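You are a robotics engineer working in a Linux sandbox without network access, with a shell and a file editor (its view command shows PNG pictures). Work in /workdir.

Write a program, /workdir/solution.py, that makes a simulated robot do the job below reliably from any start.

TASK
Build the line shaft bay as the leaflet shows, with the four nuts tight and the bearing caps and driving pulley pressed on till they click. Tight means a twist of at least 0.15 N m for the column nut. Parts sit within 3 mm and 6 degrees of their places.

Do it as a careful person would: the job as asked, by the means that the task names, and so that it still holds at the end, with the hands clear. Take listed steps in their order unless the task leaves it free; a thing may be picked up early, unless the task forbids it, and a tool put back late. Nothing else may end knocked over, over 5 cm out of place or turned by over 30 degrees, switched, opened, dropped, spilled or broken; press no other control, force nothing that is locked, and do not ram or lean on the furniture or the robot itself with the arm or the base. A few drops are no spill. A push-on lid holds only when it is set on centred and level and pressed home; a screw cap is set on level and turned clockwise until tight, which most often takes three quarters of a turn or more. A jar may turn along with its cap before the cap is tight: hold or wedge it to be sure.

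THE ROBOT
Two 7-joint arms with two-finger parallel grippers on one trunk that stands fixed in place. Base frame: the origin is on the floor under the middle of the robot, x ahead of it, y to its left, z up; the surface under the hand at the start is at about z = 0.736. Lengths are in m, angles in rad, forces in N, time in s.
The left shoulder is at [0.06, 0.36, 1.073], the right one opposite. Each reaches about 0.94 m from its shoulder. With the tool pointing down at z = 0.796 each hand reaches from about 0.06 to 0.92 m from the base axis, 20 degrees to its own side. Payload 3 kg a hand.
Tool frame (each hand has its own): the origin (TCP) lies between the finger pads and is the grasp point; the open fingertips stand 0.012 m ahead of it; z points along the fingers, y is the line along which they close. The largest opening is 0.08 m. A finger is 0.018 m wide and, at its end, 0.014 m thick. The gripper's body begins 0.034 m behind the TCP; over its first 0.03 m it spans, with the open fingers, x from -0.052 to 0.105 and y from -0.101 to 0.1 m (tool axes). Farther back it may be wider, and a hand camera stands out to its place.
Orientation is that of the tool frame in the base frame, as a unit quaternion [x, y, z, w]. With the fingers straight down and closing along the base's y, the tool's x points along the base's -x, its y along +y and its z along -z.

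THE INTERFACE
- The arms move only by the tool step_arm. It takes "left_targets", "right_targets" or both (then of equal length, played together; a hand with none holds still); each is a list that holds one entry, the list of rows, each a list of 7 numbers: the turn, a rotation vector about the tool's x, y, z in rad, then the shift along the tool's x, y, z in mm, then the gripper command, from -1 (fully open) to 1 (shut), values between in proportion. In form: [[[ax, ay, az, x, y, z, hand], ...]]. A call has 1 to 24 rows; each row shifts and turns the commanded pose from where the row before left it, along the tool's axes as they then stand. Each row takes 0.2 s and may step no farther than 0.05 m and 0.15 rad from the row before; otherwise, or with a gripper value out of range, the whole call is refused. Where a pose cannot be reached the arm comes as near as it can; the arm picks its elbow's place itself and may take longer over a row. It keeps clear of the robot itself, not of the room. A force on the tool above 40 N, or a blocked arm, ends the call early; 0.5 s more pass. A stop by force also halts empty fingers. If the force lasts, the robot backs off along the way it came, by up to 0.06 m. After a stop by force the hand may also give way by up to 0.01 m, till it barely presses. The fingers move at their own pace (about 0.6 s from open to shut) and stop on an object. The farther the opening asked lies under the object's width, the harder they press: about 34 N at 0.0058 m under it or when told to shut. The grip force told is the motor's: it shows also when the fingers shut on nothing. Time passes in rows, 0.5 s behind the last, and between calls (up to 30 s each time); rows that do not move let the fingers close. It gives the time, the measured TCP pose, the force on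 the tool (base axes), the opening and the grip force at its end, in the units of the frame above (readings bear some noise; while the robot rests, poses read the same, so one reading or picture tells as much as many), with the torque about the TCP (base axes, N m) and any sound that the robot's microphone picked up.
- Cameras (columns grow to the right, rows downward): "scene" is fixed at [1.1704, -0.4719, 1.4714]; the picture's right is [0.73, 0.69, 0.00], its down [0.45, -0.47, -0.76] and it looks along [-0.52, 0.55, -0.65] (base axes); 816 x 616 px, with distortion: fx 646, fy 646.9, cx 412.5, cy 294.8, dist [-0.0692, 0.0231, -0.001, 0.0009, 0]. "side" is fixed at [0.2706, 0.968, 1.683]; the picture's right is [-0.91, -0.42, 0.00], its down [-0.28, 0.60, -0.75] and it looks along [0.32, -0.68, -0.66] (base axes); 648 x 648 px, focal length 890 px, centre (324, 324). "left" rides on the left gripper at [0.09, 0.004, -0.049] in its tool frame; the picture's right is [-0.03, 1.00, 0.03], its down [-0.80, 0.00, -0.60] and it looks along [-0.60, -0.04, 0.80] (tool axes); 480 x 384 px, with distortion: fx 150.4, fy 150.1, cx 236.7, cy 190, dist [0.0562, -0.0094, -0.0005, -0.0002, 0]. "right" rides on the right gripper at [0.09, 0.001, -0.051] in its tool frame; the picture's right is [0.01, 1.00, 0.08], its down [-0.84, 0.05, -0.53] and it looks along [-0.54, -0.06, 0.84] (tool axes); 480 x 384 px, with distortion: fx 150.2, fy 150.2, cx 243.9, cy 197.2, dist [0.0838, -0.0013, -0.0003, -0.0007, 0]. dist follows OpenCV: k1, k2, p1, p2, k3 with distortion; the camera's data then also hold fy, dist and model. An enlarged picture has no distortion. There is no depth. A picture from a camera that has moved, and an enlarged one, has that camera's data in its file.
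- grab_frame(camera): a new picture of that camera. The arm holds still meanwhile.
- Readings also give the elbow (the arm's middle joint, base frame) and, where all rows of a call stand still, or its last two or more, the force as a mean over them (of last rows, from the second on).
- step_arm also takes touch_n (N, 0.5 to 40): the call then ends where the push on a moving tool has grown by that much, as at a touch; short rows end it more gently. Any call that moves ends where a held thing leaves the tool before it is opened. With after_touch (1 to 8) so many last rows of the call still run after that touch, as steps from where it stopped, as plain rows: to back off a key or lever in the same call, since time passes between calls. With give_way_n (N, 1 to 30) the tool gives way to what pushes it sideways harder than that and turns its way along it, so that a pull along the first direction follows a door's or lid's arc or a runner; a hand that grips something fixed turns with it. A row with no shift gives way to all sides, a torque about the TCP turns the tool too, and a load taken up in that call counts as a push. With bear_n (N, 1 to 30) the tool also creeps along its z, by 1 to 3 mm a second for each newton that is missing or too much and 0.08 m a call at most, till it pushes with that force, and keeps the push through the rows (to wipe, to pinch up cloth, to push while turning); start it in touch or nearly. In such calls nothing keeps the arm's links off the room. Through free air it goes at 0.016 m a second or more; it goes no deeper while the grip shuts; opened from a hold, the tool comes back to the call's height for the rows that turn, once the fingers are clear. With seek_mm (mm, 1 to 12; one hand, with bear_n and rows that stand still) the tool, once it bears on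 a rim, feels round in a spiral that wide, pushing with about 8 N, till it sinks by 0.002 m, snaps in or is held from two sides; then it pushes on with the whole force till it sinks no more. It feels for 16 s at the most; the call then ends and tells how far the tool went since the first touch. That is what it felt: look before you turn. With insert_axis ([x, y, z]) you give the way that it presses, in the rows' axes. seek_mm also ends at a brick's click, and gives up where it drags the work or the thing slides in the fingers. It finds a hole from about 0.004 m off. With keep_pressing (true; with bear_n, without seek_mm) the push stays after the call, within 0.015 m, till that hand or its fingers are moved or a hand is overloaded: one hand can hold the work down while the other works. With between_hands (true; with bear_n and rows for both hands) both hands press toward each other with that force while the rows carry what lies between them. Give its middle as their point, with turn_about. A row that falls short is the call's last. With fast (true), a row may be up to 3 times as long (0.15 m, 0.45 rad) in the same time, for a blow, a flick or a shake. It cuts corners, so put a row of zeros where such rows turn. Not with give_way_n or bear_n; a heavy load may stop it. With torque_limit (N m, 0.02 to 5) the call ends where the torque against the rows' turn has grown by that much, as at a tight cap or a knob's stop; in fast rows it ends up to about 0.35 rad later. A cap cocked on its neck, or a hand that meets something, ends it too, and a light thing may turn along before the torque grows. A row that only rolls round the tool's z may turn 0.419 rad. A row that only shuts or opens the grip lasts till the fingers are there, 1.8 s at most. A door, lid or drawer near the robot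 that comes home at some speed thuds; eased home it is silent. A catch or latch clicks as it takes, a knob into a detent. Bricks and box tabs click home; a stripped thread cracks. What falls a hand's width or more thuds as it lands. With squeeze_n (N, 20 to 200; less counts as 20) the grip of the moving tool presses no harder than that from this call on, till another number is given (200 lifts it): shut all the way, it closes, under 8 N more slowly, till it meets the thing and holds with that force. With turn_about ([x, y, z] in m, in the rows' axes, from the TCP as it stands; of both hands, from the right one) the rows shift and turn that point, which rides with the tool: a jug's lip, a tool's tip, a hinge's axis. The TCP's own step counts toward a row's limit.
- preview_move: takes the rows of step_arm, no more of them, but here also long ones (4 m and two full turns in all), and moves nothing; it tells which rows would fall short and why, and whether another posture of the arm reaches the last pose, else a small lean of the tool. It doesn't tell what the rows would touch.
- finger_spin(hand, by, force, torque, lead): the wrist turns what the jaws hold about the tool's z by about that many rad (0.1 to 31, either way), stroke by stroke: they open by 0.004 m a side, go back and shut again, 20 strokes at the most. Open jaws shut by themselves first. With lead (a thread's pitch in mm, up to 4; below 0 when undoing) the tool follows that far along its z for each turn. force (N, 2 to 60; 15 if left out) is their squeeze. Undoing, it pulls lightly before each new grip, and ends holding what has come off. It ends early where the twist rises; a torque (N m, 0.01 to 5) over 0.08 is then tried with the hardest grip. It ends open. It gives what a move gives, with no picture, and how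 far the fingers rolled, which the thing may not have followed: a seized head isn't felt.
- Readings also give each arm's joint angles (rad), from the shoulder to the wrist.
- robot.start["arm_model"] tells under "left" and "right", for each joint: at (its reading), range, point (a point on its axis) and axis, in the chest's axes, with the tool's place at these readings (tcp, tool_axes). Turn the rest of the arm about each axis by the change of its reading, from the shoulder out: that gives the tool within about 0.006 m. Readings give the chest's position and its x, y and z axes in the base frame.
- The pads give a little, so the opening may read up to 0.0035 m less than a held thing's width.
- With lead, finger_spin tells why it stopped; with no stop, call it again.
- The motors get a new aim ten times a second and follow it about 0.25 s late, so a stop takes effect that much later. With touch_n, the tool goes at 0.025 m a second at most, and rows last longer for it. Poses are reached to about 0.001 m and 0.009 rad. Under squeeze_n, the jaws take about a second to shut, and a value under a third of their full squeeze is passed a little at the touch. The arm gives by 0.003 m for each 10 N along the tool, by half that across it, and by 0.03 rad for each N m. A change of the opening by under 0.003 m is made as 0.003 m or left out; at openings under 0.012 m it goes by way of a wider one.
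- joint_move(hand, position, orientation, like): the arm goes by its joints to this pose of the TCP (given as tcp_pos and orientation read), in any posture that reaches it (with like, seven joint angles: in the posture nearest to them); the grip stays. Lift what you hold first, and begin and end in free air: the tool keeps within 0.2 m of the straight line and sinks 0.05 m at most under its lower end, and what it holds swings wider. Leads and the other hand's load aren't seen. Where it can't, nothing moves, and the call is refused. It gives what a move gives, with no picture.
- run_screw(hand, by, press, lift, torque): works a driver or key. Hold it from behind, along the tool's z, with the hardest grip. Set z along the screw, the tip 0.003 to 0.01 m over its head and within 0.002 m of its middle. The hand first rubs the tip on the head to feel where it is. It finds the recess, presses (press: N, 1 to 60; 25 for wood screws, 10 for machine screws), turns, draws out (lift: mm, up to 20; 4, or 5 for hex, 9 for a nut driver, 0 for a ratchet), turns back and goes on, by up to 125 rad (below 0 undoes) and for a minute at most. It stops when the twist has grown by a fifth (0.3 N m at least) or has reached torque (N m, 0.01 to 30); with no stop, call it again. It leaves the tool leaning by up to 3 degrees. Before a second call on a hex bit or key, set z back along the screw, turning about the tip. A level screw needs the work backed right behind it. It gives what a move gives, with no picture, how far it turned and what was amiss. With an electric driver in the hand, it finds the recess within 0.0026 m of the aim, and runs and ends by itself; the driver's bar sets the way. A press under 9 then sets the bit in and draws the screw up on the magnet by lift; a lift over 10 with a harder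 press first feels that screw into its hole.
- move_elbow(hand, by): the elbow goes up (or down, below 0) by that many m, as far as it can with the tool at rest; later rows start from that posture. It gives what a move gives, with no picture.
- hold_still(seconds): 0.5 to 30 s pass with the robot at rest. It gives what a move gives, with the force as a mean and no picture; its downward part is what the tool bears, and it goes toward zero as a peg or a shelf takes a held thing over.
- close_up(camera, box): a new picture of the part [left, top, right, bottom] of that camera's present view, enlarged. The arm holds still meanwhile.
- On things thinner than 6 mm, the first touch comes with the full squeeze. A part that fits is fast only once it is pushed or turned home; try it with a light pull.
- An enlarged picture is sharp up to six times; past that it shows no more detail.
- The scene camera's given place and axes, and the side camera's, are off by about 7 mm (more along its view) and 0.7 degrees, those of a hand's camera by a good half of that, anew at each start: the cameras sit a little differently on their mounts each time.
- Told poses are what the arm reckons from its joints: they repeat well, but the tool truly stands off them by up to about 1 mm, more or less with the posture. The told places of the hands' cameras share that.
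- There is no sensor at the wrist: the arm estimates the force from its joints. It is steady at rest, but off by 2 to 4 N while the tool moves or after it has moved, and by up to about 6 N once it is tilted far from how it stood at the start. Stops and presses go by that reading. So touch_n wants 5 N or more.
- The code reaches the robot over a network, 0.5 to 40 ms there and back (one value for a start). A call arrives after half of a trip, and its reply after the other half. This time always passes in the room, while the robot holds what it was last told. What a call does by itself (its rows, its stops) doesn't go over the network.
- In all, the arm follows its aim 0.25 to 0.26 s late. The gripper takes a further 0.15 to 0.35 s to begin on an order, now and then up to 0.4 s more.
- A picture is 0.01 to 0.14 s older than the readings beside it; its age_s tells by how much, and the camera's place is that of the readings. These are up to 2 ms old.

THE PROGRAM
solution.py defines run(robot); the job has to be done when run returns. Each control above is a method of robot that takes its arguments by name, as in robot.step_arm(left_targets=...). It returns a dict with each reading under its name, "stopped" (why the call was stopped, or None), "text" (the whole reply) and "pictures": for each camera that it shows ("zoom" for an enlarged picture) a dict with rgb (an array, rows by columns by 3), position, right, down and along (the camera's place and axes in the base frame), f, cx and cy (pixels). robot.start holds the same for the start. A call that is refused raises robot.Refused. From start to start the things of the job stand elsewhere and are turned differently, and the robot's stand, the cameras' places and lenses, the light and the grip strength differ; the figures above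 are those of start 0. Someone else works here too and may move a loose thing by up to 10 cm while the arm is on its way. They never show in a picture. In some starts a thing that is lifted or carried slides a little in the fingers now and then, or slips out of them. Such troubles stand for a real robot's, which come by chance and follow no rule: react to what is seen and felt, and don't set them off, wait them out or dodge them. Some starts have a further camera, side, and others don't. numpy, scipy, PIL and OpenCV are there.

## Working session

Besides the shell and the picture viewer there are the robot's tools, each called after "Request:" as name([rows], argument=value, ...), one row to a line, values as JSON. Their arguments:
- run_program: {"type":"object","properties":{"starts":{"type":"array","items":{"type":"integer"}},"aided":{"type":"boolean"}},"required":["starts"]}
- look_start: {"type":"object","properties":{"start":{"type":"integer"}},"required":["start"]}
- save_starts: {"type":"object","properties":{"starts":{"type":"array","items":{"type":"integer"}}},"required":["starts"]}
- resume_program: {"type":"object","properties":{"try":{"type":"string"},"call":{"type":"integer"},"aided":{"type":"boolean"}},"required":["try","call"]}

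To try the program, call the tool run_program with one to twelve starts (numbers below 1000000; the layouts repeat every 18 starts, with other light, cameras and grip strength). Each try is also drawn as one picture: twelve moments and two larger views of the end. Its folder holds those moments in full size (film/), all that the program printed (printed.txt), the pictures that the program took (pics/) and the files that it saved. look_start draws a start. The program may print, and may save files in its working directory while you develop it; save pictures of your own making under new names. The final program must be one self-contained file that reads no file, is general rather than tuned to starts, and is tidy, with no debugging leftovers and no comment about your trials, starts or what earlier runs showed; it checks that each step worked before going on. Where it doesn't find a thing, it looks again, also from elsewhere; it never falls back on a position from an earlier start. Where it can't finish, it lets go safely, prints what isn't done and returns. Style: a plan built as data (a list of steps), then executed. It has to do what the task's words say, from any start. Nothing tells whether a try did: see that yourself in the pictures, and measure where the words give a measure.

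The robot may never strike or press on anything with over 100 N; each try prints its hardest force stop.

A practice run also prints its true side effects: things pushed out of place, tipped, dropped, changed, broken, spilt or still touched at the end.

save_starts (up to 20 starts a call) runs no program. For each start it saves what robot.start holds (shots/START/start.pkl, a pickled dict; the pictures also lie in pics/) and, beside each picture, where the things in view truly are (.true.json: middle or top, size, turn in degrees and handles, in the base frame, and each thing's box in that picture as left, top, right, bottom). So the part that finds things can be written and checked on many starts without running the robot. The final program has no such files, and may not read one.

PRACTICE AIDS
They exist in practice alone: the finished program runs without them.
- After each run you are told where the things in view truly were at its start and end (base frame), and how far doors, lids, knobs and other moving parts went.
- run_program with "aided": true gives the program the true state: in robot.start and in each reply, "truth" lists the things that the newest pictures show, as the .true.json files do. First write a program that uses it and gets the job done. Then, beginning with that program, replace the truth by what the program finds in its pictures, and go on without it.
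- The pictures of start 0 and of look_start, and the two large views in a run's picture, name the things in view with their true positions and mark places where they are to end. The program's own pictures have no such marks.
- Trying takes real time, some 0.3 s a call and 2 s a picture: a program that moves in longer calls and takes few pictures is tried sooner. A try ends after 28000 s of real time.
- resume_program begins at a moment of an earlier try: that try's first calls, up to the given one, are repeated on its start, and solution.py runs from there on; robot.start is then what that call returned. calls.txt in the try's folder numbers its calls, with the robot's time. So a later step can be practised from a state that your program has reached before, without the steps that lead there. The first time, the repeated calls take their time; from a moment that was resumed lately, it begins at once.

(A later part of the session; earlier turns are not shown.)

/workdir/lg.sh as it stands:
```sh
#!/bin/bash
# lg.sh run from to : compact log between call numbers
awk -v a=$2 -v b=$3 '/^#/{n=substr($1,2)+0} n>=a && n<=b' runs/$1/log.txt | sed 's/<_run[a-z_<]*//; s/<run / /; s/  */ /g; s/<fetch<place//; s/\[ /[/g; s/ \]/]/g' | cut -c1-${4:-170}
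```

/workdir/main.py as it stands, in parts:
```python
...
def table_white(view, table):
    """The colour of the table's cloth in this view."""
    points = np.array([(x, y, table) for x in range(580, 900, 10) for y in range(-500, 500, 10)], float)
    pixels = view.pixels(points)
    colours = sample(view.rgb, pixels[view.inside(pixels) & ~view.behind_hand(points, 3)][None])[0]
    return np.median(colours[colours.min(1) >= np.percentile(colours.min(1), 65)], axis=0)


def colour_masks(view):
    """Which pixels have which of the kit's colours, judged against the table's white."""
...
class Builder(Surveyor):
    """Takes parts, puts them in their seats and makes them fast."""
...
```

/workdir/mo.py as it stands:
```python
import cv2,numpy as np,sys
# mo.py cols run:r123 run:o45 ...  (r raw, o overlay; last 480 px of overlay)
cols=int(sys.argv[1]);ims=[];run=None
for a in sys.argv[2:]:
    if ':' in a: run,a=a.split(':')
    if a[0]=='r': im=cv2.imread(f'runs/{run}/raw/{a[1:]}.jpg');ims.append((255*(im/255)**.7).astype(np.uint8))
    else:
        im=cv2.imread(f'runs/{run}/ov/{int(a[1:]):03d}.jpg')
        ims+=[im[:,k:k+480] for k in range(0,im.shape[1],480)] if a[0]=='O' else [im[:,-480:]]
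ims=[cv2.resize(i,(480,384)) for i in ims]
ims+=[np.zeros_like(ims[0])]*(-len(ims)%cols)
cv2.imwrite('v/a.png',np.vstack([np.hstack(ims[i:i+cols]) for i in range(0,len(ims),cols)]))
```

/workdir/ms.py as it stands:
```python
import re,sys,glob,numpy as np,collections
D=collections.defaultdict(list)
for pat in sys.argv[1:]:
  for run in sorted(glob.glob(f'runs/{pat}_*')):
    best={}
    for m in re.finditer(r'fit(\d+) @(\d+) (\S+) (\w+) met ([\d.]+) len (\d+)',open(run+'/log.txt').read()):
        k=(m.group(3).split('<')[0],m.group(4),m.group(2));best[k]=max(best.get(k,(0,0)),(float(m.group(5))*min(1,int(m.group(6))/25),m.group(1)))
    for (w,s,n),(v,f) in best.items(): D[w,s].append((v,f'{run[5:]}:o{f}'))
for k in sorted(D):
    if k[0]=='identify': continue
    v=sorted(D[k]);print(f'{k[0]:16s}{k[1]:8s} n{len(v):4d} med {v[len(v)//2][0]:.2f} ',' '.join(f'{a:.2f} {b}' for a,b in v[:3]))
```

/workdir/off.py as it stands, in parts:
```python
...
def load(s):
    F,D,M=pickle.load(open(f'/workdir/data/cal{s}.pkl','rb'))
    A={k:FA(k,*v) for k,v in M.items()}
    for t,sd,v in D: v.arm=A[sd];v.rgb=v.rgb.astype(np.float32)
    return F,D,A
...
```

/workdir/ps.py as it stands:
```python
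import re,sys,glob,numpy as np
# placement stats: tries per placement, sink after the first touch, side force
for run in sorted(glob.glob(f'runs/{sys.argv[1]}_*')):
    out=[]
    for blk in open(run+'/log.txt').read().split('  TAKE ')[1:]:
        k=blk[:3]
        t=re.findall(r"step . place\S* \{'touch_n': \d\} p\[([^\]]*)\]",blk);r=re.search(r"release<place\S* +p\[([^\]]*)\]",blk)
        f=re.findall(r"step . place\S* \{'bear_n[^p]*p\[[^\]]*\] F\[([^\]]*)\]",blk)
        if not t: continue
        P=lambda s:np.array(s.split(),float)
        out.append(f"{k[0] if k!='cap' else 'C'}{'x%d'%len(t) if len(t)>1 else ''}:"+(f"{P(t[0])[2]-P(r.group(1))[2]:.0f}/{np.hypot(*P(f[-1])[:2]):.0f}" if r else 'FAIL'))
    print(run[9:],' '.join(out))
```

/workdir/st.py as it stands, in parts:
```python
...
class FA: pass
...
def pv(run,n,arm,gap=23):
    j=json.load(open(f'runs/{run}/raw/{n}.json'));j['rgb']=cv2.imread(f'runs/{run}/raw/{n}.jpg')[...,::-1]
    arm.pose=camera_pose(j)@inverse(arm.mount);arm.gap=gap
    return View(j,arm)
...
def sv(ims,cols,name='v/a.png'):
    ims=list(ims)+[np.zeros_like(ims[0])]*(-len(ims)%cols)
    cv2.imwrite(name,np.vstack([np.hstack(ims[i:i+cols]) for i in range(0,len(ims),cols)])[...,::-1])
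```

```bash
cd /workdir && awk '/===== 7/,/===== 8/' runs/034_start38/log.txt | grep -v " hold \| go<" | sed 's/  */ /g' | cut -c1-170 | tail -14; python3 mo.py 4 034_start38:O$(awk '/===== 7/,/===== 8/' runs/034_start38/log.txt | grep sight_seat | tail -1 | sed 's/ *fit//; s/ .*//')
```

```text
#369 t417 step l line_up<place<_run_module_as_main p[813.3 68.9 917.1] F[-0.5 -0.8 -0.1] M-0.13 g23.5/34 
 fit130 @373 sight_held<line_up<place GIRDER met 0.36 len 518 x [ 0.07 0.39 1.27 -0.02 -0.45 -0.17]
 fit131 @373 sight_held<line_up<place GIRDER met 0.74 len 544 x [-0.58 -0.19 0.48 -0.02 -0.09 0.01]
 fit132 @373 sight_held<line_up<place GIRDER met 0.56 len 535 x [-0.25 -0.21 0.05 0.08 -0.15 0.03]
 fit133 @373 sight_held<line_up<place GIRDER met 0.74 len 544 x [ 0.37 -0.19 0.48 -0.03 1.41 0.01]
 fit134 @375 sight_seat<line_up<place COLUMN met 0.50 len 571 x [-1.09 -0.89 0.01 0. 0. 0.35]
#376 t420 step l arrive<line_up<place p[813.9 68.7 911. ] F[-0.4 -2. -0.4] M-0.09 g23.5/34 
#377 t422 step l place<_run_module_as_main {'touch_n': 7} p[814.2 68.8 878.9] F[-0.7 -2.5 -1.1] M-0.06 g23.5/34 
#378 t424 step l place<_run_module_as_main {'bear_n': 12.0} p[814.7 68.5 878.7] F[-3.3 -1.3 10.9] M-0.04 g23.5/34 
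#379 t426 step l release<place<_run_module_as_main p[814.9 68.4 878.8] F[-0.6 -1.7 -0.5] M0.00 g30.5/0 
#380 t427 step l release<place<_run_module_as_main p[813.9 69.8 915.3] F[ 0.2 -1.1 -0.5] M0.10 g30.5/0 
 fit135 @383 inspect<place<_run_module_as_main GIRDER met 0.74 len 312 x [ 0.98 -0.56 -0.48 0.88 0.28 0.12]
== saved 8 call 383 real 354
===== 8 far left nut
```

View /workdir/v/a.png

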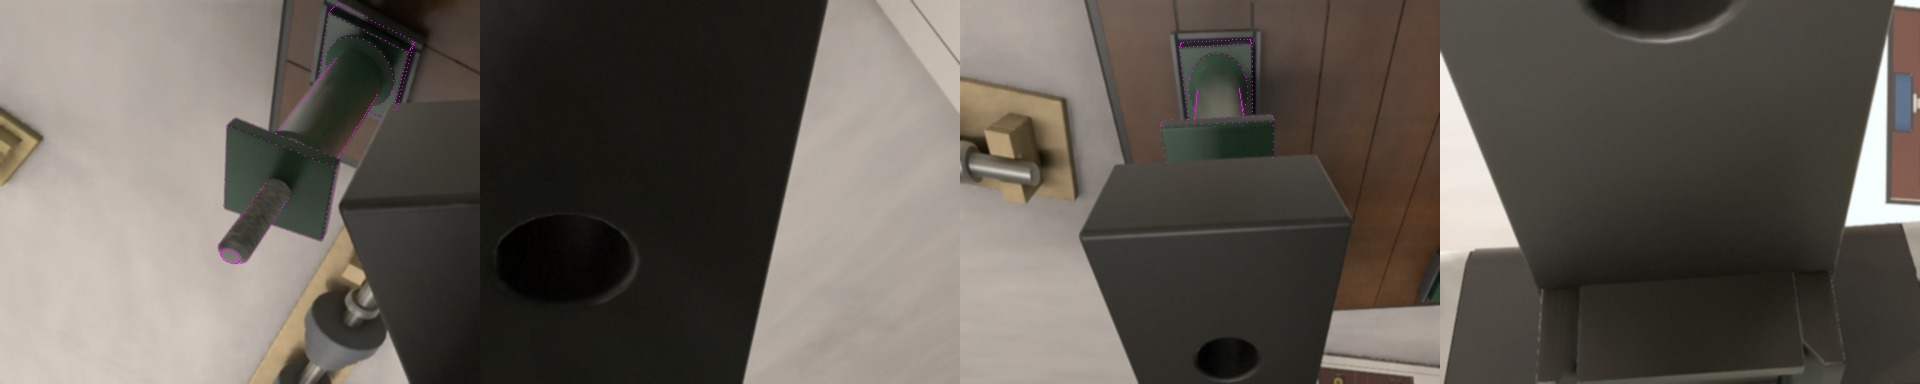

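Request:
run_program(starts=[57,41,42,44,45,46,47,52,55,66,56,58])

```text
start 57: the program ran to its end; ended at 1567 s after 1091 calls; force stops 0; side effects: none; picture: runs/035_start57/film.png
truly, at the start (base frame, m): bay floor middle [0.779, -0.114, 0.763], turned -100.0 degrees; bay column middle [0.85, 0.066, 0.815], turned -90.0 degrees; bay column middle [0.869, 0.137, 0.815], turned -67.0 degrees; bay column middle [0.88, -0.298, 0.815], turned -139.0 degrees; bay column middle [0.826, -0.414, 0.815], turned -102.0 degrees; bay girder middle [0.693, 0.229, 0.76], turned -93.0 degrees; shaft bearing middle [0.737, 0.087, 0.763], turned -67.0 degrees; bay girder middle [0.761, 0.369, 0.76], turned -91.0 degrees; shaft bearing middle [0.643, 0.08, 0.763], turned -63.0 degrees; line shaft middle [0.728, -0.445, 0.781], turned -162.0 degrees; column nut middle [0.589, -0.085, 0.756], turned -92.0 degrees; column nut middle [0.635, 0.028, 0.756], turned -124.0 degrees; column nut middle [0.619, -0.146, 0.756], turned -97.0 degrees; column nut middle [0.602, -0.267, 0.756], turned -87.0 degrees; bearing cap middle [0.799, 0.134, 0.76], turned -74.0 degrees; bearing cap middle [0.631, 0.136, 0.76], turned -95.0 degrees
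truly, at the end (base frame, m): bay floor middle [0.779, -0.114, 0.763], turned -100.0 degrees; bay column middle [0.738, -0.031, 0.835], turned -102.0 degrees; bay column middle [0.712, -0.178, 0.835], turned -101.0 degrees; bay column middle [0.846, -0.049, 0.835], turned 169.0 degrees; bay column middle [0.82, -0.197, 0.835], turned -100.0 degrees; bay girder middle [0.792, -0.041, 0.885], turned 81.0 degrees; shaft bearing middle [0.766, -0.188, 0.904], turned 80.0 degrees; bay girder middle [0.766, -0.188, 0.885], turned 81.0 degrees; shaft bearing middle [0.793, -0.041, 0.904], turned -100.0 degrees; line shaft middle [0.777, -0.127, 0.906], turned 170.0 degrees; column nut middle [0.846, -0.049, 0.897], turned -133.0 degrees; column nut middle [0.738, -0.031, 0.897], turned 179.0 degrees; column nut middle [0.712, -0.178, 0.897], turned -79.0 degrees; column nut middle [0.82, -0.197, 0.897], turned -99.0 degrees; bearing cap middle [0.766, -0.188, 0.924], turned -100.0 degrees; bearing cap middle [0.793, -0.041, 0.924], turned -100.0 degrees
calls 1091 real 1771

start 41: the program ran to its end; ended at 1530 s after 1097 calls; force stops 0; side effects: none; picture: runs/035_start41/film.png
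truly, at the start (base frame, m): bay floor middle [0.769, -0.215, 0.764], turned -97.0 degrees; bay column middle [0.75, -0.044, 0.816], turned -109.0 degrees; bay column middle [0.84, 0.028, 0.816], turned -116.0 degrees; bay column middle [0.817, -0.412, 0.816], turned -117.0 degrees; bay column middle [0.775, -0.447, 0.816], turned -74.0 degrees; bay girder middle [0.759, 0.156, 0.76], turned -99.0 degrees; shaft bearing middle [0.647, -0.002, 0.764], turned -93.0 degrees; bay girder middle [0.769, 0.224, 0.76], turned -99.0 degrees; shaft bearing middle [0.798, 0.1, 0.764], turned -89.0 degrees; line shaft middle [0.66, -0.471, 0.782], turned 177.0 degrees; column nut middle [0.559, -0.12, 0.757], turned -131.0 degrees; column nut middle [0.641, -0.112, 0.757], turned -116.0 degrees; column nut middle [0.635, -0.205, 0.757], turned -150.0 degrees; column nut middle [0.53, -0.169, 0.757], turned -80.0 degrees; bearing cap middle [0.629, 0.082, 0.761], turned -77.0 degrees; bearing cap middle [0.715, 0.01, 0.761], turned -103.0 degrees
truly, at the end (base frame, m): bay floor middle [0.769, -0.215, 0.764], turned -97.0 degrees; bay column middle [0.833, -0.147, 0.836], turned 173.0 degrees; bay column middle [0.706, -0.282, 0.836], turned -99.0 degrees; bay column middle [0.724, -0.134, 0.836], turned -8.0 degrees; bay column middle [0.815, -0.296, 0.836], turned -98.0 degrees; bay girder middle [0.779, -0.141, 0.885], turned 84.0 degrees; shaft bearing middle [0.779, -0.141, 0.905], turned -96.0 degrees; bay girder middle [0.761, -0.29, 0.885], turned 83.0 degrees; shaft bearing middle [0.761, -0.29, 0.905], turned 83.0 degrees; line shaft middle [0.768, -0.23, 0.907], turned 173.0 degrees; column nut middle [0.815, -0.296, 0.898], turned -172.0 degrees; column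 nut middle [0.833, -0.147, 0.898], turned -111.0 degrees; column nut middle [0.706, -0.282, 0.898], turned -131.0 degrees; column nut middle [0.724, -0.134, 0.898], turned -105.0 degrees; bearing cap middle [0.761, -0.29, 0.924], turned -98.0 degrees; bearing cap middle [0.779, -0.141, 0.924], turned -97.0 degrees
calls 1097 real 1809

start 42: the program ran to its end; ended at 2184 s after 1745 calls; force stops 0; side effects: none; picture: runs/035_start42/film.png
truly, at the start (base frame, m): bay floor middle [0.751, -0.051, 0.759], turned -85.0 degrees; bay column middle [0.83, 0.154, 0.811], turned -123.0 degrees; bay column middle [0.881, 0.275, 0.811], turned -138.0 degrees; bay column middle [0.913, -0.196, 0.811], turned -66.0 degrees; bay column middle [0.831, -0.218, 0.811], turned -70.0 degrees; bay girder middle [0.703, 0.312, 0.756], turned -85.0 degrees; shaft bearing middle [0.69, 0.176, 0.759], turned -89.0 degrees; bay girder middle [0.735, 0.447, 0.756], turned -69.0 degrees; shaft bearing middle [0.825, 0.197, 0.759], turned -94.0 degrees; line shaft middle [0.746, -0.325, 0.777], turned 165.0 degrees; column nut middle [0.558, 0.013, 0.752], turned -113.0 degrees; column nut middle [0.567, 0.086, 0.752], turned -84.0 degrees; column nut middle [0.566, -0.05, 0.752], turned -54.0 degrees; column nut middle [0.584, -0.159, 0.752], turned -92.0 degrees; bearing cap middle [0.725, 0.251, 0.756], turned -88.0 degrees; bearing cap middle [0.565, 0.227, 0.756], turned -99.0 degrees
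truly, at the end (base frame, m): bay floor middle [0.751, -0.051, 0.759], turned -85.0 degrees; bay column middle [0.83, 0.154, 0.811], turned -123.0 degrees; bay column middle [0.881, 0.275, 0.811], turned -138.0 degrees; bay column middle [0.913, -0.196, 0.811], turned -66.0 degrees; bay column middle [0.831, -0.218, 0.811], turned -70.0 degrees; bay girder middle [0.703, 0.312, 0.756], turned -85.0 degrees; shaft bearing middle [0.69, 0.176, 0.759], turned -89.0 degrees; bay girder middle [0.735, 0.447, 0.756], turned -69.0 degrees; shaft bearing middle [0.825, 0.197, 0.759], turned -94.0 degrees; line shaft middle [0.746, -0.325, 0.777], turned 165.0 degrees; column nut middle [0.558, 0.013, 0.752], turned -113.0 degrees; column nut middle [0.567, 0.086, 0.752], turned -84.0 degrees; column nut middle [0.566, -0.05, 0.752], turned -54.0 degrees; column nut middle [0.584, -0.159, 0.752], turned -92.0 degrees; bearing cap middle [0.725, 0.251, 0.756], turned -88.0 degrees; bearing cap middle [0.565, 0.227, 0.756], turned -99.0 degrees
326 finding the parts: a column is not to be seen
563 finding the parts: a column is not to be seen
798 finding the parts: a column is not to be seen
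1032 finding the parts: a column is not to be seen
1269 finding the parts: a column is not to be seen
1511 finding the parts: a column is not to be seen
1743 finding the parts: a column is not to be seen
1743 FAILED 0
calls 1745 real 1274

start 44: the program ran to its end; ended at 1437 s after 978 calls; force stops 0; side effects: none; picture: runs/035_start44/film.png
truly, at the start (base frame, m): bay floor middle [0.774, 0.132, 0.757], turned -81.0 degrees; bay column middle [0.74, 0.316, 0.809], turned -87.0 degrees; bay column middle [0.757, 0.387, 0.809], turned -57.0 degrees; bay column middle [0.889, -0.038, 0.809], turned -114.0 degrees; bay column middle [0.883, -0.124, 0.809], turned -109.0 degrees; bay girder middle [0.546, 0.427, 0.753], turned -76.0 degrees; shaft bearing middle [0.67, 0.347, 0.757], turned -76.0 degrees; bay girder middle [0.514, 0.522, 0.753], turned -67.0 degrees; shaft bearing middle [0.559, 0.16, 0.757], turned 95.0 degrees; line shaft middle [0.809, -0.161, 0.775], turned -176.0 degrees; column nut middle [0.643, 0.125, 0.75], turned -68.0 degrees; column nut middle [0.599, 0.216, 0.75], turned -97.0 degrees; column nut middle [0.606, 0.072, 0.75], turned -76.0 degrees; column nut middle [0.586, -0.022, 0.75], turned -47.0 degrees; bearing cap middle [0.708, 0.458, 0.754], turned 66.0 degrees; bearing cap middle [0.596, 0.393, 0.754], turned -61.0 degrees
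truly, at the end (base frame, m): bay floor middle [0.774, 0.132, 0.757], turned -81.0 degrees; bay column middle [0.839, 0.066, 0.829], turned -82.0 degrees; bay column middle [0.817, 0.214, 0.829], turned 8.0 degrees; bay column middle [0.731, 0.049, 0.829], turned -83.0 degrees; bay column middle [0.708, 0.198, 0.829], turned -83.0 degrees; bay girder middle [0.763, 0.206, 0.878], turned -80.0 degrees; shaft bearing middle [0.763, 0.205, 0.898], turned -81.0 degrees; bay girder middle [0.786, 0.058, 0.878], turned -80.0 degrees; shaft bearing middle [0.787, 0.057, 0.898], turned 100.0 degrees; line shaft middle [0.777, 0.118, 0.9], turned 9.0 degrees; column nut middle [0.731, 0.049, 0.891], turned -121.0 degrees; column nut middle [0.817, 0.214, 0.891], turned -121.0 degrees; column nut middle [0.839, 0.066, 0.891], turned -98.0 degrees; column nut middle [0.708, 0.198, 0.891], turned -40.0 degrees; bearing cap middle [0.787, 0.057, 0.918], turned -80.0 degrees; bearing cap middle [0.763, 0.205, 0.918], turned -80.0 degrees
220 near right column: the column slipped out of the fingers
808 left cap: the cap slipped out of the fingers
calls 978 real 1679

start 45: the program ran to its end; ended at 1518 s after 1097 calls; force stops 0; side effects: none; picture: runs/035_start45/film.png
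truly, at the start (base frame, m): bay floor middle [0.738, -0.06, 0.748], turned -80.0 degrees; bay column middle [0.819, 0.11, 0.799], turned -87.0 degrees; bay column middle [0.807, 0.188, 0.799], turned -65.0 degrees; bay column middle [0.798, -0.269, 0.799], turned -58.0 degrees; bay column middle [0.919, -0.358, 0.799], turned -84.0 degrees; bay girder middle [0.74, 0.282, 0.744], turned -102.0 degrees; shaft bearing middle [0.737, 0.154, 0.747], turned 68.0 degrees; bay girder middle [0.771, 0.384, 0.744], turned -79.0 degrees; shaft bearing middle [0.702, 0.244, 0.747], turned -101.0 degrees; line shaft middle [0.703, -0.392, 0.765], turned -171.0 degrees; column nut middle [0.594, -0.001, 0.741], turned -86.0 degrees; column nut middle [0.593, 0.049, 0.741], turned -94.0 degrees; column nut middle [0.627, -0.22, 0.741], turned -67.0 degrees; column nut middle [0.562, -0.188, 0.741], turned -66.0 degrees; bearing cap middle [0.691, 0.113, 0.744], turned 79.0 degrees; bearing cap middle [0.624, 0.084, 0.744], turned -127.0 degrees
truly, at the end (base frame, m): bay floor middle [0.738, -0.06, 0.748], turned -80.0 degrees; bay column middle [0.671, 0.004, 0.819], turned -82.0 degrees; bay column middle [0.779, 0.023, 0.819], turned -81.0 degrees; bay column middle [0.805, -0.125, 0.819], turned -80.0 degrees; bay column middle [0.697, -0.144, 0.819], turned -81.0 degrees; bay girder middle [0.726, 0.013, 0.869], turned -79.0 degrees; shaft bearing middle [0.726, 0.013, 0.888], turned 100.0 degrees; bay girder middle [0.751, -0.135, 0.869], turned 101.0 degrees; shaft bearing middle [0.751, -0.135, 0.888], turned 99.0 degrees; line shaft middle [0.74, -0.073, 0.89], turned -170.0 degrees; column nut middle [0.697, -0.144, 0.881], turned -87.0 degrees; column nut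 middle [0.779, 0.023, 0.881], turned -129.0 degrees; column nut middle [0.805, -0.125, 0.881], turned 34.0 degrees; column nut middle [0.671, 0.004, 0.881], turned -58.0 degrees; bearing cap middle [0.726, 0.013, 0.908], turned 100.0 degrees; bearing cap middle [0.751, -0.135, 0.908], turned -80.0 degrees
372 right girder: the girder slipped out of the fingers
calls 1097 real 1703

start 46: the program ran to its end; ended at 1732 s after 1212 calls; force stops 0; side effects: none; picture: runs/035_start46/film.png
truly, at the start (base frame, m): bay floor middle [0.738, -0.098, 0.755], turned -89.0 degrees; bay column middle [0.839, 0.058, 0.807], turned -114.0 degrees; bay column middle [0.803, 0.108, 0.807], turned -116.0 degrees; bay column middle [0.846, -0.269, 0.807], turned -66.0 degrees; bay column middle [0.928, -0.372, 0.807], turned -53.0 degrees; bay girder middle [0.802, 0.229, 0.751], turned -86.0 degrees; shaft bearing middle [0.674, 0.07, 0.755], turned -110.0 degrees; bay girder middle [0.814, 0.362, 0.751], turned -138.0 degrees; shaft bearing middle [0.84, 0.164, 0.755], turned -52.0 degrees; line shaft middle [0.696, -0.36, 0.773], turned 165.0 degrees; column nut middle [0.581, -0.059, 0.748], turned -74.0 degrees; column nut middle [0.579, 0.041, 0.748], turned -130.0 degrees; column nut middle [0.554, -0.155, 0.748], turned -134.0 degrees; column nut middle [0.565, -0.259, 0.748], turned -74.0 degrees; bearing cap middle [0.755, 0.142, 0.752], turned -96.0 degrees; bearing cap middle [0.648, 0.118, 0.752], turned -87.0 degrees
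truly, at the end (base frame, m): bay floor middle [0.738, -0.098, 0.755], turned -89.0 degrees; bay column middle [0.682, -0.024, 0.827], turned -90.0 degrees; bay column middle [0.794, -0.172, 0.827], turned 91.0 degrees; bay column middle [0.792, -0.022, 0.827], turned -90.0 degrees; bay column middle [0.685, -0.174, 0.827], turned -90.0 degrees; bay girder middle [0.737, -0.024, 0.876], turned -88.0 degrees; shaft bearing middle [0.737, -0.024, 0.896], turned -89.0 degrees; bay girder middle [0.739, -0.173, 0.876], turned 92.0 degrees; shaft bearing middle [0.739, -0.173, 0.896], turned 92.0 degrees; line shaft middle [0.738, -0.111, 0.898], turned -179.0 degrees; column nut middle [0.792, -0.022, 0.889], turned -70.0 degrees; column nut middle [0.682, -0.024, 0.889], turned -165.0 degrees; column nut middle [0.794, -0.172, 0.889], turned -168.0 degrees; column nut middle [0.685, -0.174, 0.889], turned -93.0 degrees; bearing cap middle [0.739, -0.173, 0.916], turned 91.0 degrees; bearing cap middle [0.737, -0.024, 0.916], turned -89.0 degrees
429 far left nut: the nut slipped out of the fingers
886 left cap: the cap slipped out of the fingers
calls 1212 real 1912

start 47: the program ran to its end; ended at 1574 s after 1098 calls; force stops 1, the hardest at 40 N; side effects: none; picture: runs/035_start47/film.png
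truly, at the start (base frame, m): bay floor middle [0.745, -0.092, 0.758], turned -73.0 degrees; bay column middle [0.824, 0.066, 0.81], turned -79.0 degrees; bay column middle [0.833, 0.13, 0.81], turned -97.0 degrees; bay column middle [0.869, -0.349, 0.81], turned -96.0 degrees; bay column middle [0.836, -0.42, 0.81], turned -57.0 degrees; bay girder middle [0.823, 0.187, 0.754], turned -93.0 degrees; shaft bearing middle [0.677, 0.052, 0.757], turned -66.0 degrees; bay girder middle [0.817, 0.3, 0.754], turned -109.0 degrees; shaft bearing middle [0.693, 0.136, 0.757], turned -105.0 degrees; line shaft middle [0.715, -0.445, 0.775], turned 154.0 degrees; column nut middle [0.549, -0.089, 0.751], turned -73.0 degrees; column nut middle [0.574, 0.026, 0.751], turned -64.0 degrees; column nut middle [0.564, -0.201, 0.751], turned -85.0 degrees; column nut middle [0.539, -0.254, 0.751], turned -83.0 degrees; bearing cap middle [0.756, 0.133, 0.755], turned -123.0 degrees; bearing cap middle [0.636, 0.15, 0.755], turned -55.0 degrees
truly, at the end (base frame, m): bay floor middle [0.745, -0.092, 0.758], turned -73.0 degrees; bay column middle [0.671, -0.036, 0.83], turned -165.0 degrees; bay column middle [0.714, -0.18, 0.83], turned -165.0 degrees; bay column middle [0.819, -0.148, 0.83], turned -74.0 degrees; bay column middle [0.776, -0.004, 0.83], turned -75.0 degrees; bay girder middle [0.768, -0.164, 0.879], turned 107.0 degrees; shaft bearing middle [0.768, -0.164, 0.898], turned 107.0 degrees; bay girder middle [0.724, -0.021, 0.879], turned -73.0 degrees; shaft bearing middle [0.724, -0.021, 0.898], turned -73.0 degrees; line shaft middle [0.75, -0.105, 0.9], turned -163.0 degrees; column nut middle [0.671, -0.036, 0.892], turned -88.0 degrees; column nut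 middle [0.776, -0.004, 0.892], turned -77.0 degrees; column nut middle [0.819, -0.148, 0.892], turned -99.0 degrees; column nut middle [0.714, -0.18, 0.892], turned -129.0 degrees; bearing cap middle [0.768, -0.164, 0.918], turned 105.0 degrees; bearing cap middle [0.724, -0.021, 0.918], turned -73.0 degrees
calls 1098 real 1748

start 52: the program ran to its end; ended at 1428 s after 1012 calls; force stops 0; side effects: none; picture: runs/035_start52/film.png
truly, at the start (base frame, m): bay floor middle [0.719, -0.096, 0.764], turned -93.0 degrees; bay column middle [0.861, 0.118, 0.816], turned -135.0 degrees; bay column middle [0.857, 0.185, 0.816], turned -134.0 degrees; bay column middle [0.759, -0.298, 0.816], turned -106.0 degrees; bay column middle [0.891, -0.348, 0.816], turned -110.0 degrees; bay girder middle [0.767, 0.234, 0.76], turned -86.0 degrees; shaft bearing middle [0.695, 0.097, 0.763], turned -72.0 degrees; bay girder middle [0.768, 0.341, 0.76], turned -116.0 degrees; shaft bearing middle [0.573, 0.078, 0.763], turned 75.0 degrees; line shaft middle [0.699, -0.441, 0.781], turned 141.0 degrees; column nut middle [0.562, -0.069, 0.757], turned -131.0 degrees; column nut middle [0.564, 0.018, 0.757], turned -59.0 degrees; column nut middle [0.646, -0.253, 0.757], turned -109.0 degrees; column nut middle [0.586, -0.253, 0.757], turned -110.0 degrees; bearing cap middle [0.632, 0.088, 0.761], turned -82.0 degrees; bearing cap middle [0.679, 0.185, 0.761], turned 113.0 degrees
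truly, at the end (base frame, m): bay floor middle [0.719, -0.097, 0.764], turned -93.0 degrees; bay column middle [0.661, -0.169, 0.836], turned 176.0 degrees; bay column middle [0.668, -0.019, 0.836], turned 176.0 degrees; bay column middle [0.778, -0.024, 0.836], turned -4.0 degrees; bay column middle [0.77, -0.174, 0.836], turned -94.0 degrees; bay girder middle [0.724, -0.022, 0.885], turned -92.0 degrees; shaft bearing middle [0.724, -0.023, 0.904], turned -92.0 degrees; bay girder middle [0.716, -0.172, 0.885], turned 88.0 degrees; shaft bearing middle [0.716, -0.172, 0.904], turned 88.0 degrees; line shaft middle [0.719, -0.11, 0.906], turned 177.0 degrees; column nut middle [0.778, -0.024, 0.898], turned -152.0 degrees; column nut middle [0.668, -0.019, 0.898], turned -82.0 degrees; column nut middle [0.66, -0.169, 0.898], turned -176.0 degrees; column nut middle [0.77, -0.174, 0.898], turned -135.0 degrees; bearing cap middle [0.724, -0.023, 0.924], turned -93.0 degrees; bearing cap middle [0.716, -0.172, 0.924], turned -93.0 degrees
220 near left column: the column slipped out of the fingers
455 far right nut: the fingers missed the nut
1001 driving pulley: the pulley slipped out of the fingers
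1010 driving pulley: no hand can bring a pulley to its place
1010 driving pulley: no hand can bring a pulley to its place
1010 driving pulley: no hand can bring a pulley to its place
1010 driving pulley: no hand can bring a pulley to its place
1010 driving pulley: no hand can bring a pulley to its place
1010 driving pulley: no hand can bring a pulley to its place
1010 FAILED 17
calls 1012 real 1624

start 55: the program ran to its end; ended at 1624 s after 1134 calls; force stops 0; side effects: none; picture: runs/035_start55/film.png
truly, at the start (base frame, m): bay floor middle [0.807, -0.135, 0.753], turned -106.0 degrees; bay column middle [0.818, 0.034, 0.805], turned -53.0 degrees; bay column middle [0.893, 0.085, 0.805], turned -89.0 degrees; bay column middle [0.788, -0.302, 0.805], turned -71.0 degrees; bay column middle [0.892, -0.383, 0.805], turned -109.0 degrees; bay girder middle [0.77, 0.234, 0.749], turned -99.0 degrees; shaft bearing middle [0.571, 0.089, 0.753], turned 80.0 degrees; bay girder middle [0.778, 0.319, 0.749], turned -111.0 degrees; shaft bearing middle [0.719, 0.115, 0.753], turned 52.0 degrees; line shaft middle [0.711, -0.425, 0.771], turned 172.0 degrees; column nut middle [0.633, -0.122, 0.746], turned -104.0 degrees; column nut middle [0.673, -0.032, 0.746], turned -66.0 degrees; column nut middle [0.561, -0.047, 0.746], turned -101.0 degrees; column nut middle [0.612, -0.238, 0.746], turned -118.0 degrees; bearing cap middle [0.661, 0.099, 0.75], turned -80.0 degrees; bearing cap middle [0.806, 0.148, 0.75], turned -94.0 degrees
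truly, at the end (base frame, m): bay floor middle [0.807, -0.135, 0.753], turned -106.0 degrees; bay column middle [0.881, -0.078, 0.825], turned -107.0 degrees; bay column middle [0.733, -0.191, 0.825], turned -108.0 degrees; bay column middle [0.838, -0.222, 0.825], turned -17.0 degrees; bay column middle [0.775, -0.047, 0.825], turned -18.0 degrees; bay girder middle [0.829, -0.063, 0.874], turned 75.0 degrees; shaft bearing middle [0.786, -0.207, 0.894], turned 73.0 degrees; bay girder middle [0.786, -0.207, 0.874], turned 74.0 degrees; shaft bearing middle [0.829, -0.063, 0.894], turned 75.0 degrees; line shaft middle [0.804, -0.146, 0.896], turned 164.0 degrees; column nut middle [0.881, -0.078, 0.887], turned -5.0 degrees; column nut middle [0.838, -0.222, 0.887], turned -102.0 degrees; column nut middle [0.775, -0.047, 0.887], turned -123.0 degrees; column nut middle [0.733, -0.191, 0.887], turned -125.0 degrees; bearing cap middle [0.829, -0.063, 0.914], turned -105.0 degrees; bearing cap middle [0.786, -0.207, 0.914], turned 73.0 degrees
calls 1134 real 1894

start 66: the program ran to its end; ended at 1982 s after 1322 calls; force stops 0; side effects: none; picture: runs/035_start66/film.png
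truly, at the start (base frame, m): bay floor middle [0.802, 0.139, 0.764], turned -94.0 degrees; bay column middle [0.793, 0.332, 0.816], turned -47.0 degrees; bay column middle [0.788, 0.447, 0.816], turned -79.0 degrees; bay column middle [0.869, -0.055, 0.816], turned -80.0 degrees; bay column middle [0.935, -0.113, 0.816], turned -102.0 degrees; bay girder middle [0.7, 0.475, 0.761], turned -62.0 degrees; shaft bearing middle [0.627, 0.359, 0.764], turned -71.0 degrees; bay girder middle [0.58, 0.614, 0.761], turned -86.0 degrees; shaft bearing middle [0.575, 0.282, 0.764], turned 101.0 degrees; line shaft middle [0.811, -0.175, 0.782], turned -173.0 degrees; column nut middle [0.657, 0.158, 0.757], turned -63.0 degrees; column nut middle [0.6, 0.247, 0.757], turned -97.0 degrees; column nut middle [0.567, 0.114, 0.757], turned -110.0 degrees; column nut middle [0.754, -0.031, 0.757], turned -35.0 degrees; bearing cap middle [0.644, 0.198, 0.761], turned -78.0 degrees; bearing cap middle [0.733, 0.399, 0.761], turned 98.0 degrees
truly, at the end (base frame, m): bay floor middle [0.802, 0.139, 0.764], turned -94.0 degrees; bay column middle [0.862, 0.21, 0.836], turned -5.0 degrees; bay column middle [0.851, 0.061, 0.836], turned -94.0 degrees; bay column middle [0.752, 0.218, 0.836], turned -5.0 degrees; bay column middle [0.742, 0.068, 0.836], turned -96.0 degrees; bay girder middle [0.808, 0.214, 0.886], turned -93.0 degrees; shaft bearing middle [0.808, 0.214, 0.905], turned -93.0 degrees; bay girder middle [0.798, 0.065, 0.886], turned -93.0 degrees; shaft bearing middle [0.797, 0.065, 0.905], turned 86.0 degrees; line shaft middle [0.801, 0.127, 0.907], turned -4.0 degrees; column nut middle [0.862, 0.21, 0.898], turned -73.0 degrees; column nut middle [0.752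, 0.218, 0.898], turned -114.0 degrees; column nut middle [0.742, 0.068, 0.898], turned -131.0 degrees; column nut middle [0.851, 0.061, 0.898], turned 105.0 degrees; bearing cap middle [0.797, 0.065, 0.925], turned -94.0 degrees; bearing cap middle [0.808, 0.214, 0.925], turned 87.0 degrees
174 making room: the nut slipped out of the fingers
396 right girder: the girder slipped out of the fingers
635 far right nut: the nut slipped out of the fingers
869 near right nut: the nut is not where it was
1060 left cap: the cap slipped out of the fingers
calls 1322 real 2170

start 56: the program ran to its end; ended at 1574 s after 1090 calls; force stops 0; side effects: none; picture: runs/035_start56/film.png
truly, at the start (base frame, m): bay floor middle [0.79, 0.14, 0.751], turned -73.0 degrees; bay column middle [0.73, 0.358, 0.803], turned -37.0 degrees; bay column middle [0.842, 0.407, 0.803], turned -58.0 degrees; bay column middle [0.882, 0.002, 0.803], turned -105.0 degrees; bay column middle [0.93, -0.096, 0.803], turned -65.0 degrees; bay girder middle [0.602, 0.428, 0.747], turned -97.0 degrees; shaft bearing middle [0.663, 0.36, 0.751], turned -80.0 degrees; bay girder middle [0.586, 0.562, 0.747], turned -77.0 degrees; shaft bearing middle [0.513, 0.34, 0.751], turned 85.0 degrees; line shaft middle [0.826, -0.127, 0.769], turned -175.0 degrees; column nut middle [0.624, 0.146, 0.744], turned -66.0 degrees; column nut middle [0.622, 0.235, 0.744], turned -77.0 degrees; column nut middle [0.614, 0.01, 0.744], turned -94.0 degrees; column nut middle [0.682, 0.033, 0.744], turned -36.0 degrees; bearing cap middle [0.588, 0.345, 0.748], turned -65.0 degrees; bearing cap middle [0.713, 0.457, 0.748], turned 138.0 degrees
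truly, at the end (base frame, m): bay floor middle [0.791, 0.14, 0.751], turned -73.0 degrees; bay column middle [0.82, 0.228, 0.823], turned -73.0 degrees; bay column middle [0.865, 0.085, 0.823], turned 17.0 degrees; bay column middle [0.716, 0.195, 0.823], turned -74.0 degrees; bay column middle [0.761, 0.052, 0.823], turned -74.0 degrees; bay girder middle [0.769, 0.212, 0.872], turned -72.0 degrees; shaft bearing middle [0.769, 0.211, 0.892], turned -72.0 degrees; bay girder middle [0.814, 0.069, 0.872], turned -71.0 degrees; shaft bearing middle [0.813, 0.069, 0.892], turned 108.0 degrees; line shaft middle [0.795, 0.128, 0.894], turned 17.0 degrees; column nut middle [0.761, 0.052, 0.885], turned -125.0 degrees; column nut middle [0.82, 0.228, 0.885], turned -91.0 degrees; column nut middle [0.716, 0.195, 0.885], turned -94.0 degrees; column nut middle [0.865, 0.085, 0.885], turned -49.0 degrees; bearing cap middle [0.813, 0.069, 0.912], turned -72.0 degrees; bearing cap middle [0.769, 0.211, 0.912], turned 109.0 degrees
calls 1090 real 1741

start 58: the program ran to its end; ended at 1810 s after 1188 calls; force stops 0; side effects: none; picture: runs/035_start58/film.png
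truly, at the start (base frame, m): bay floor middle [0.784, 0.012, 0.761], turned -76.0 degrees; bay column middle [0.858, 0.271, 0.813], turned -77.0 degrees; bay column middle [0.88, 0.359, 0.813], turned -48.0 degrees; bay column middle [0.853, -0.135, 0.813], turned -65.0 degrees; bay column middle [0.958, -0.219, 0.813], turned -68.0 degrees; bay girder middle [0.663, 0.397, 0.758], turned -47.0 degrees; shaft bearing middle [0.779, 0.269, 0.761], turned -87.0 degrees; bay girder middle [0.617, 0.471, 0.758], turned -62.0 degrees; shaft bearing middle [0.773, 0.216, 0.761], turned -94.0 degrees; line shaft middle [0.76, -0.291, 0.779], turned -162.0 degrees; column nut middle [0.639, 0.055, 0.754], turned -74.0 degrees; column nut middle [0.576, 0.111, 0.754], turned -61.0 degrees; column nut middle [0.625, -0.019, 0.754], turned -67.0 degrees; column nut middle [0.66, -0.063, 0.754], turned -41.0 degrees; bearing cap middle [0.585, 0.237, 0.758], turned -57.0 degrees; bearing cap middle [0.69, 0.188, 0.758], turned -67.0 degrees
truly, at the end (base frame, m): bay floor middle [0.784, 0.012, 0.761], turned -76.0 degrees; bay column middle [0.819, 0.098, 0.833], turned -76.0 degrees; bay column middle [0.713, 0.071, 0.833], turned -77.0 degrees; bay column middle [0.856, -0.048, 0.833], turned -77.0 degrees; bay column middle [0.75, -0.075, 0.833], turned -77.0 degrees; bay girder middle [0.766, 0.084, 0.883], turned -75.0 degrees; shaft bearing middle [0.804, -0.062, 0.902], turned -75.0 degrees; bay girder middle [0.804, -0.061, 0.883], turned 105.0 degrees; shaft bearing middle [0.766, 0.084, 0.902], turned -75.0 degrees; line shaft middle [0.788, -0.002, 0.904], turned 14.0 degrees; column nut middle [0.75, -0.075, 0.895], turned -77.0 degrees; column nut middle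 [0.819, 0.098, 0.895], turned -77.0 degrees; column nut middle [0.713, 0.071, 0.895], turned -55.0 degrees; column nut middle [0.856, -0.048, 0.895], turned -68.0 degrees; bearing cap middle [0.804, -0.062, 0.922], turned -75.0 degrees; bearing cap middle [0.766, 0.084, 0.922], turned -75.0 degrees
321 right girder: the girder slipped out of the fingers
340 right girder: the girder is not where it was
832 right bearing: the bearing slipped out of the fingers
calls 1188 real 2061
```

```bash
cd /workdir && cp -r src old/src_035; cat > ok.sh <<'EOF'
for d in runs/$1_*; do echo -n "${d##*start}:$(grep -c 'heard: snap' $d/log.txt)/$(grep -c thud $d/log.txt)/$(grep -c FAILED $d/log.txt) "; done; echo
EOF
sh ok.sh 035; python3 ps.py 035; ./lg.sh 035_start42 0 200 | grep "ID \|find_\|calib" | grep -v "^#" | cut -c1-120 | head -70
```

```text
41:3/0/0 42:0/0/1 44:3/0/0 45:3/0/0 46:3/1/0 47:3/0/0 52:2/1/1 55:3/0/0 56:3/0/0 57:3/0/0 58:3/1/0 66:3/2/0 
start41 c:-0/4 c:0/3 c:0/3 c:-0/3 g:1/4 g:0/4 n:0/0 n:1/3 n:0/1 n:0/1 b:4/3 b:1/6 s:0/6 C:0/2 C:0/2
start42 
start44 c:0/5 c:0/4 c:0/2 c:0/3 g:0/4 g:1/2 n:0/3 n:0/2 n:0/1 n:0/2 b:5/3 b:5/3 s:0/2 C:0/1 C:1/2
start45 c:0/3 c:0/4 c:0/3 c:0/2 g:0/1 g:-0/4 n:0/3 n:0/2 n:0/2 n:0/2 b:2/4 b:4/3 s:0/6 C:0/3 C:0/2
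start46 c:0/2 c:0/1 cx2:2/1 c:2/3 g:1/2 g:1/1 n:-0/1 n:-0/1 n:0/2 n:0/1 b:2/4 b:3/6 s:-0/1 C:0/1 C:1/1
start47 c:0/4 c:0/3 c:0/4 c:0/4 g:0/4 g:0/2 n:0/2 n:0/1 n:0/1 n:-0/1 b:2/4 b:4/1 s:0/3 C:0/3 C:0/4
start52 c:0/5 c:0/4 c:0/3 c:0/2 g:0/2 g:2/1 n:0/2 n:0/3 n:-0/1 n:0/3 b:2/5 b:4/3 s:-0/5 C:0/2 C:0/1
start55 c:0/4 c:0/2 c:0/3 c:0/3 g:0/1 g:1/4 n:0/4 n:0/1 n:0/1 n:-0/2 b:2/1 b:3/6 s:0/3 C:0/2 C:0/3
start56 c:0/3 c:0/2 c:0/1 c:0/2 g:0/3 g:0/3 n:0/2 n:-0/2 n:-0/1 n:-0/2 b:2/4 b:4/3 s:0/2 C:0/2 C:0/2
start57 c:0/2 c:0/3 c:0/2 c:0/3 g:1/3 g:1/2 n:0/2 n:-0/1 n:0/1 n:-0/2 b:4/1 b:2/2 s:0/5 C:0/2 C:0/1
start58 c:0/8 c:0/5 c:0/3 c:0/2 g:1/5 g:1/2 n:0/7 n:-0/3 n:0/4 n:-0/3 b:2/6 b:2/4 s:0/3 C:0/4 C:0/1
start66 c:0/2 c:0/3 c:0/5 c:0/1 g:1/3 g:0/5 n:0/2 n:0/6 n:0/3 n:0/5 b:2/5 b:2/4 s:0/4 C:0/0 C:2/4
 fit1 @13 calibrate<calibrate_on_pads<calibrate PAD met 0.99 len 312 x [0.34 -0.34 -0.41 -0.07 -0.14 0.2 -0. -0. -0. 0. 
 fit2 @13 calibrate<calibrate_on_pads<calibrate PAD met 0.99 len 312 x [0.28 0.25 0.96 -0.1 -0.14 0.2 -0. -0. -0. 0. 0. 
 fit3 @13 calibrate<calibrate_on_pads<calibrate PAD met 0.99 len 312 x [1.38 0.87 2.38 -0.12 -0.13 0.19 0. 0. 0. 0. 0. 0
 fit4 @28 calibrate<calibrate_on_pads<calibrate PAD met 0.99 len 316 x [0.57 -0.35 -0.49 0.17 -0.22 0.13 -0. -0. -0. 0. 
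 fit5 @28 calibrate<calibrate_on_pads<calibrate PAD met 0.99 len 316 x [0.56 0.87 0.53 0.13 -0.22 0.13 0. 0. 0. 0. 0. 0.
 fit6 @28 calibrate<calibrate_on_pads<calibrate PAD met 0.99 len 316 x [1.73 1.62 1.83 0.12 -0.2 0.11 -0. -0. -0. 0. 0. 
 fit7 @37 find_floor<survey DECK met 0.84 len 925 x [-1.91 3.02 4.27 0. 0. -0.87]
 fit8 @37 find_floor<survey DECK met 0.84 len 925 x [-1.91 3.02 4.27 0. 0. 1.12]
 fit9 @37 find_floor<survey DECK met 0.84 len 924 x [1.02 -2.87 -3.6 0. 0. -0.88]
 fit10 @47 calibrate<measure_floor<survey DECK met 0.81 len 3417 x [0.1 0.49 -0.19 0.29 -0.05 0.03 -0.45 -0.73 -0.09 0. 
 fit11 @60 calibrate<measure_floor<survey DECK met 0.76 len 3380 x [-0.28 0.31 -0.22 0.2 0.17 -0. 0.47 0.18 0.59 0. 0. 0
 fit12 @70 find_leaflet<survey LEAFLET met 0.64 len 580 x [1.97 8.11 0. 0. 0. -1.86]
 fit13 @70 find_leaflet<survey LEAFLET met 0.54 len 580 x [1.53 5.48 0. 0. 0. -1.85]
 fit14 @70 find_leaflet<survey LEAFLET met 0.70 len 571 x [1.55 -0.95 0. 0. 0. 0.22]
 ID [702. 312.] gir0:0.73 ADDED
 ID [815. 195.] nut0:0.45 bea0:0.72 cap0:0.52 ADDED
 ID [695. 179.] nut0:0.36 bea0:0.61 cap0:0.43 ADDED
 ID [583. -157.] nut0:0.90 bea0:0.30 cap0:0.27 ADDED
 ID [715. 249.] nut0:0.32 bea0:0.48 cap0:0.85 ADDED
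 ID [566. 87.] nut0:0.67 bea0:0.31 cap0:0.26 ADDED
 ID [564. -49.] nut0:0.80 bea0:0.30 cap0:0.38 ADDED
 ID [558. 227.] nut0:0.27 bea0:0.52 cap0:0.94 ADDED
 ID [364. 104.] nut0:0.07 bea0:0.18 cap0:0.19 
 ID [623. -252.] pul0:0.68 ADDED
 ID [746. -325.] sha0:0.77 ADDED
 ID [637. -243.] nut0:0.21 bea0:0.33 cap0:0.34 
 ID [343. -55.] nut0:0.13 bea0:0.16 cap0:0.14 
 ID [734. -397.] nut0:0.20 bea0:0.25 cap0:0.34 
 ID [783. -246.] nut0:0.24 bea0:0.21 cap0:0.34 
 ID [733. 448.] gir0:0.43 
 ID [719. -401.] nut0:0.25 bea0:0.25 cap0:0.30 
 ID [539. -752.] nut0:0.15 bea0:0.24 cap0:0.24 
 ID [879. 275.] col0:0.73 ADDED
 ID [734. 447.] gir0:0.72 ADDED
 ID [712. -392.] nut0:0.13 bea0:0.33 cap0:0.30 
 ID [556. 15.] nut0:0.93 bea0:0.30 cap0:0.28 ADDED
 ID [516. -248.] col0:0.20 
 ID [560. -673.] col0:0.12 
 ID [829. -218.] col0:0.83 ADDED
 ID [625. -663.] col0:0.18 
```

```bash
cd /workdir && ./lg.sh 035_start42 70 330 | grep "ID \|hold" | cut -c1-60 | grep -v "nut0" | tr '\n' ';' | cut -c1-2500; ls runs/035_start42/pics | head -3; python3 - <<'EOF'
import json,glob
ns=sorted(int(f.split('/')[-1][:-5]) for f in glob.glob('/workdir/runs/035_start42/raw/*.json') if json.load(open(f))['f']<260)
print(ns[:30])
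EOF
```

```text
#72 t88 hold l look<scan<find_parts p[639.3 130.3 1045.1] F[; ID [702. 312.] gir0:0.73 ADDED;#87 t102 hold r look<scan<find_parts p[640.2 -130.6 1044.2] ; ID [623. -252.] pul0:0.68 ADDED; ID [746. -325.] sha0:0.77 ADDED;#99 t114 hold l look<scan<find_parts p[639.9 429.4 1044.6] F; ID [733. 448.] gir0:0.43 ;#106 t119 hold r look<scan<find_parts p[639.8 -430.6 1044.6];#114 t127 hold l look<scan<find_parts p[740.6 280.2 1044.7] ; ID [879. 275.] col0:0.73 ADDED; ID [734. 447.] gir0:0.72 ADDED;#123 t136 hold r look<scan<find_parts p[739.4 -280.3 1044.8];#130 t144 hold l look<scan<find_parts p[560.4 280.1 1045.3] ;#137 t154 hold r look<scan<find_parts p[559.7 -279.9 1044.5];#144 t164 hold l look<scan<find_parts p[682.5 19.6 1044.1] F;#151 t176 hold r look<scan<find_parts p[683.1 -19.3 1045.1] ;#158 t187 hold l look<scan<find_parts p[539.9 59.7 1044.6] F;#165 t198 hold r look<scan<find_parts p[540.4 -60.4 1043.8] ; ID [516. -248.] col0:0.20 ;#173 t206 hold l look<scan<find_parts p[560.2 540.1 1044.1] ;#179 t211 hold r look<scan<find_parts p[559.8 -539.7 1044.3]; ID [560. -673.] col0:0.12 ;#186 t216 hold l look<scan<find_parts p[729.1 500.5 1044.8] ;#192 t222 hold r look<scan<find_parts p[729.4 -499.7 1044.7]; ID [829. -218.] col0:0.83 ADDED; ID [625. -663.] col0:0.18 ;#200 t229 hold l look<scan<find_parts p[650.4 280. 1044.3] F;#206 t236 hold r look<scan<find_parts p[649.6 -280.5 1044.1];#213 t246 hold l look<scan<find_parts p[639.6 129.9 984.5] F;#220 t255 hold r look<scan<find_parts p[640.5 -129.7 984.4] ;#227 t264 hold l look<scan<find_parts p[639.2 430. 985.1] F[;#233 t270 hold r look<scan<find_parts p[640.1 -429.4 985.5] ;#239 t277 hold l look<scan<find_parts p[739.9 280.8 985.3] F;#245 t284 hold r look<scan<find_parts p[740.6 -279.9 985.] F;#251 t292 hold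 l look<scan<find_parts p[560.5 280.2 984.7] F;#258 t300 hold r look<scan<find_parts p[560. -280.4 984.6] F;#264 t310 hold l look<scan<find_parts p[695.8 13.3 984.] F[2;#270 t322 hold r look<scan<find_parts p[695.5 -13.7 984.4] F;#277 t334 hold l look<scan<find_parts p[540.7 60.2 984.9] F[;#284 t345 hold r look<scan<find_parts p[539.7 -60.1 985.6] F; ID [508. -220.] col0:0.24 ;#292 t355 hold l look<scan<find_parts p[560. 539.9 985.3] F[;#298 t360 hold r look<scan<find_parts p[560.2 -540.2 984.1] ; ID [553. -677.] col0:0.16 ;#305 t366 hold l look<scan<find_parts p[729.8 500.7 984.1] F;#311 t374 hold r look<scan<find_parts p[730.6 -499.2 985.] F; ID [625. -663.] col0:0.21 ;#319 t383 hold l look<scan<find_part
000_left.json
000_left.png
000_right.json
[15, 30, 36, 64, 70, 73, 88, 100, 107, 115, 124, 131, 138, 145, 152, 159, 166, 174, 180, 187, 193, 201, 207, 214, 221, 228, 234, 240, 246, 252]
```

```bash
cd /workdir && cat > t27.py <<'EOF'
from st import *
run='035_start42'
class R: start=pickle.load(open('/workdir/shots/0/start.pkl','rb'))
B=Builder(R());A={}
for k,a in zip('lr',B.arms):
    f=FA();f.mount=a.mount;f.camera_error=np.zeros(6);f.held=None;A[k]=f
for k,n in (('l',15),('r',30)): A[k].white=table_white(pv(run,n,A[k],80),745);print(A[k].white)
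ims=[]
for k,n in (('l',15),('l',115),('r',124)):
    v=pv(run,n,A[k],80);m=colour_masks(v);ims.append(v.rgb.astype(np.uint8));ims.append(np.uint8(np.dstack([m['warm'],m['green'],m['black']])*255))
sv([cv2.resize(i,None,fx=1.3,fy=1.3) for i in ims[::2]+ims[1::2]],3)
EOF
python3 t27.py
```

```text
[147.9 151.1 124.3]
[156.3 160.  132.3]
```

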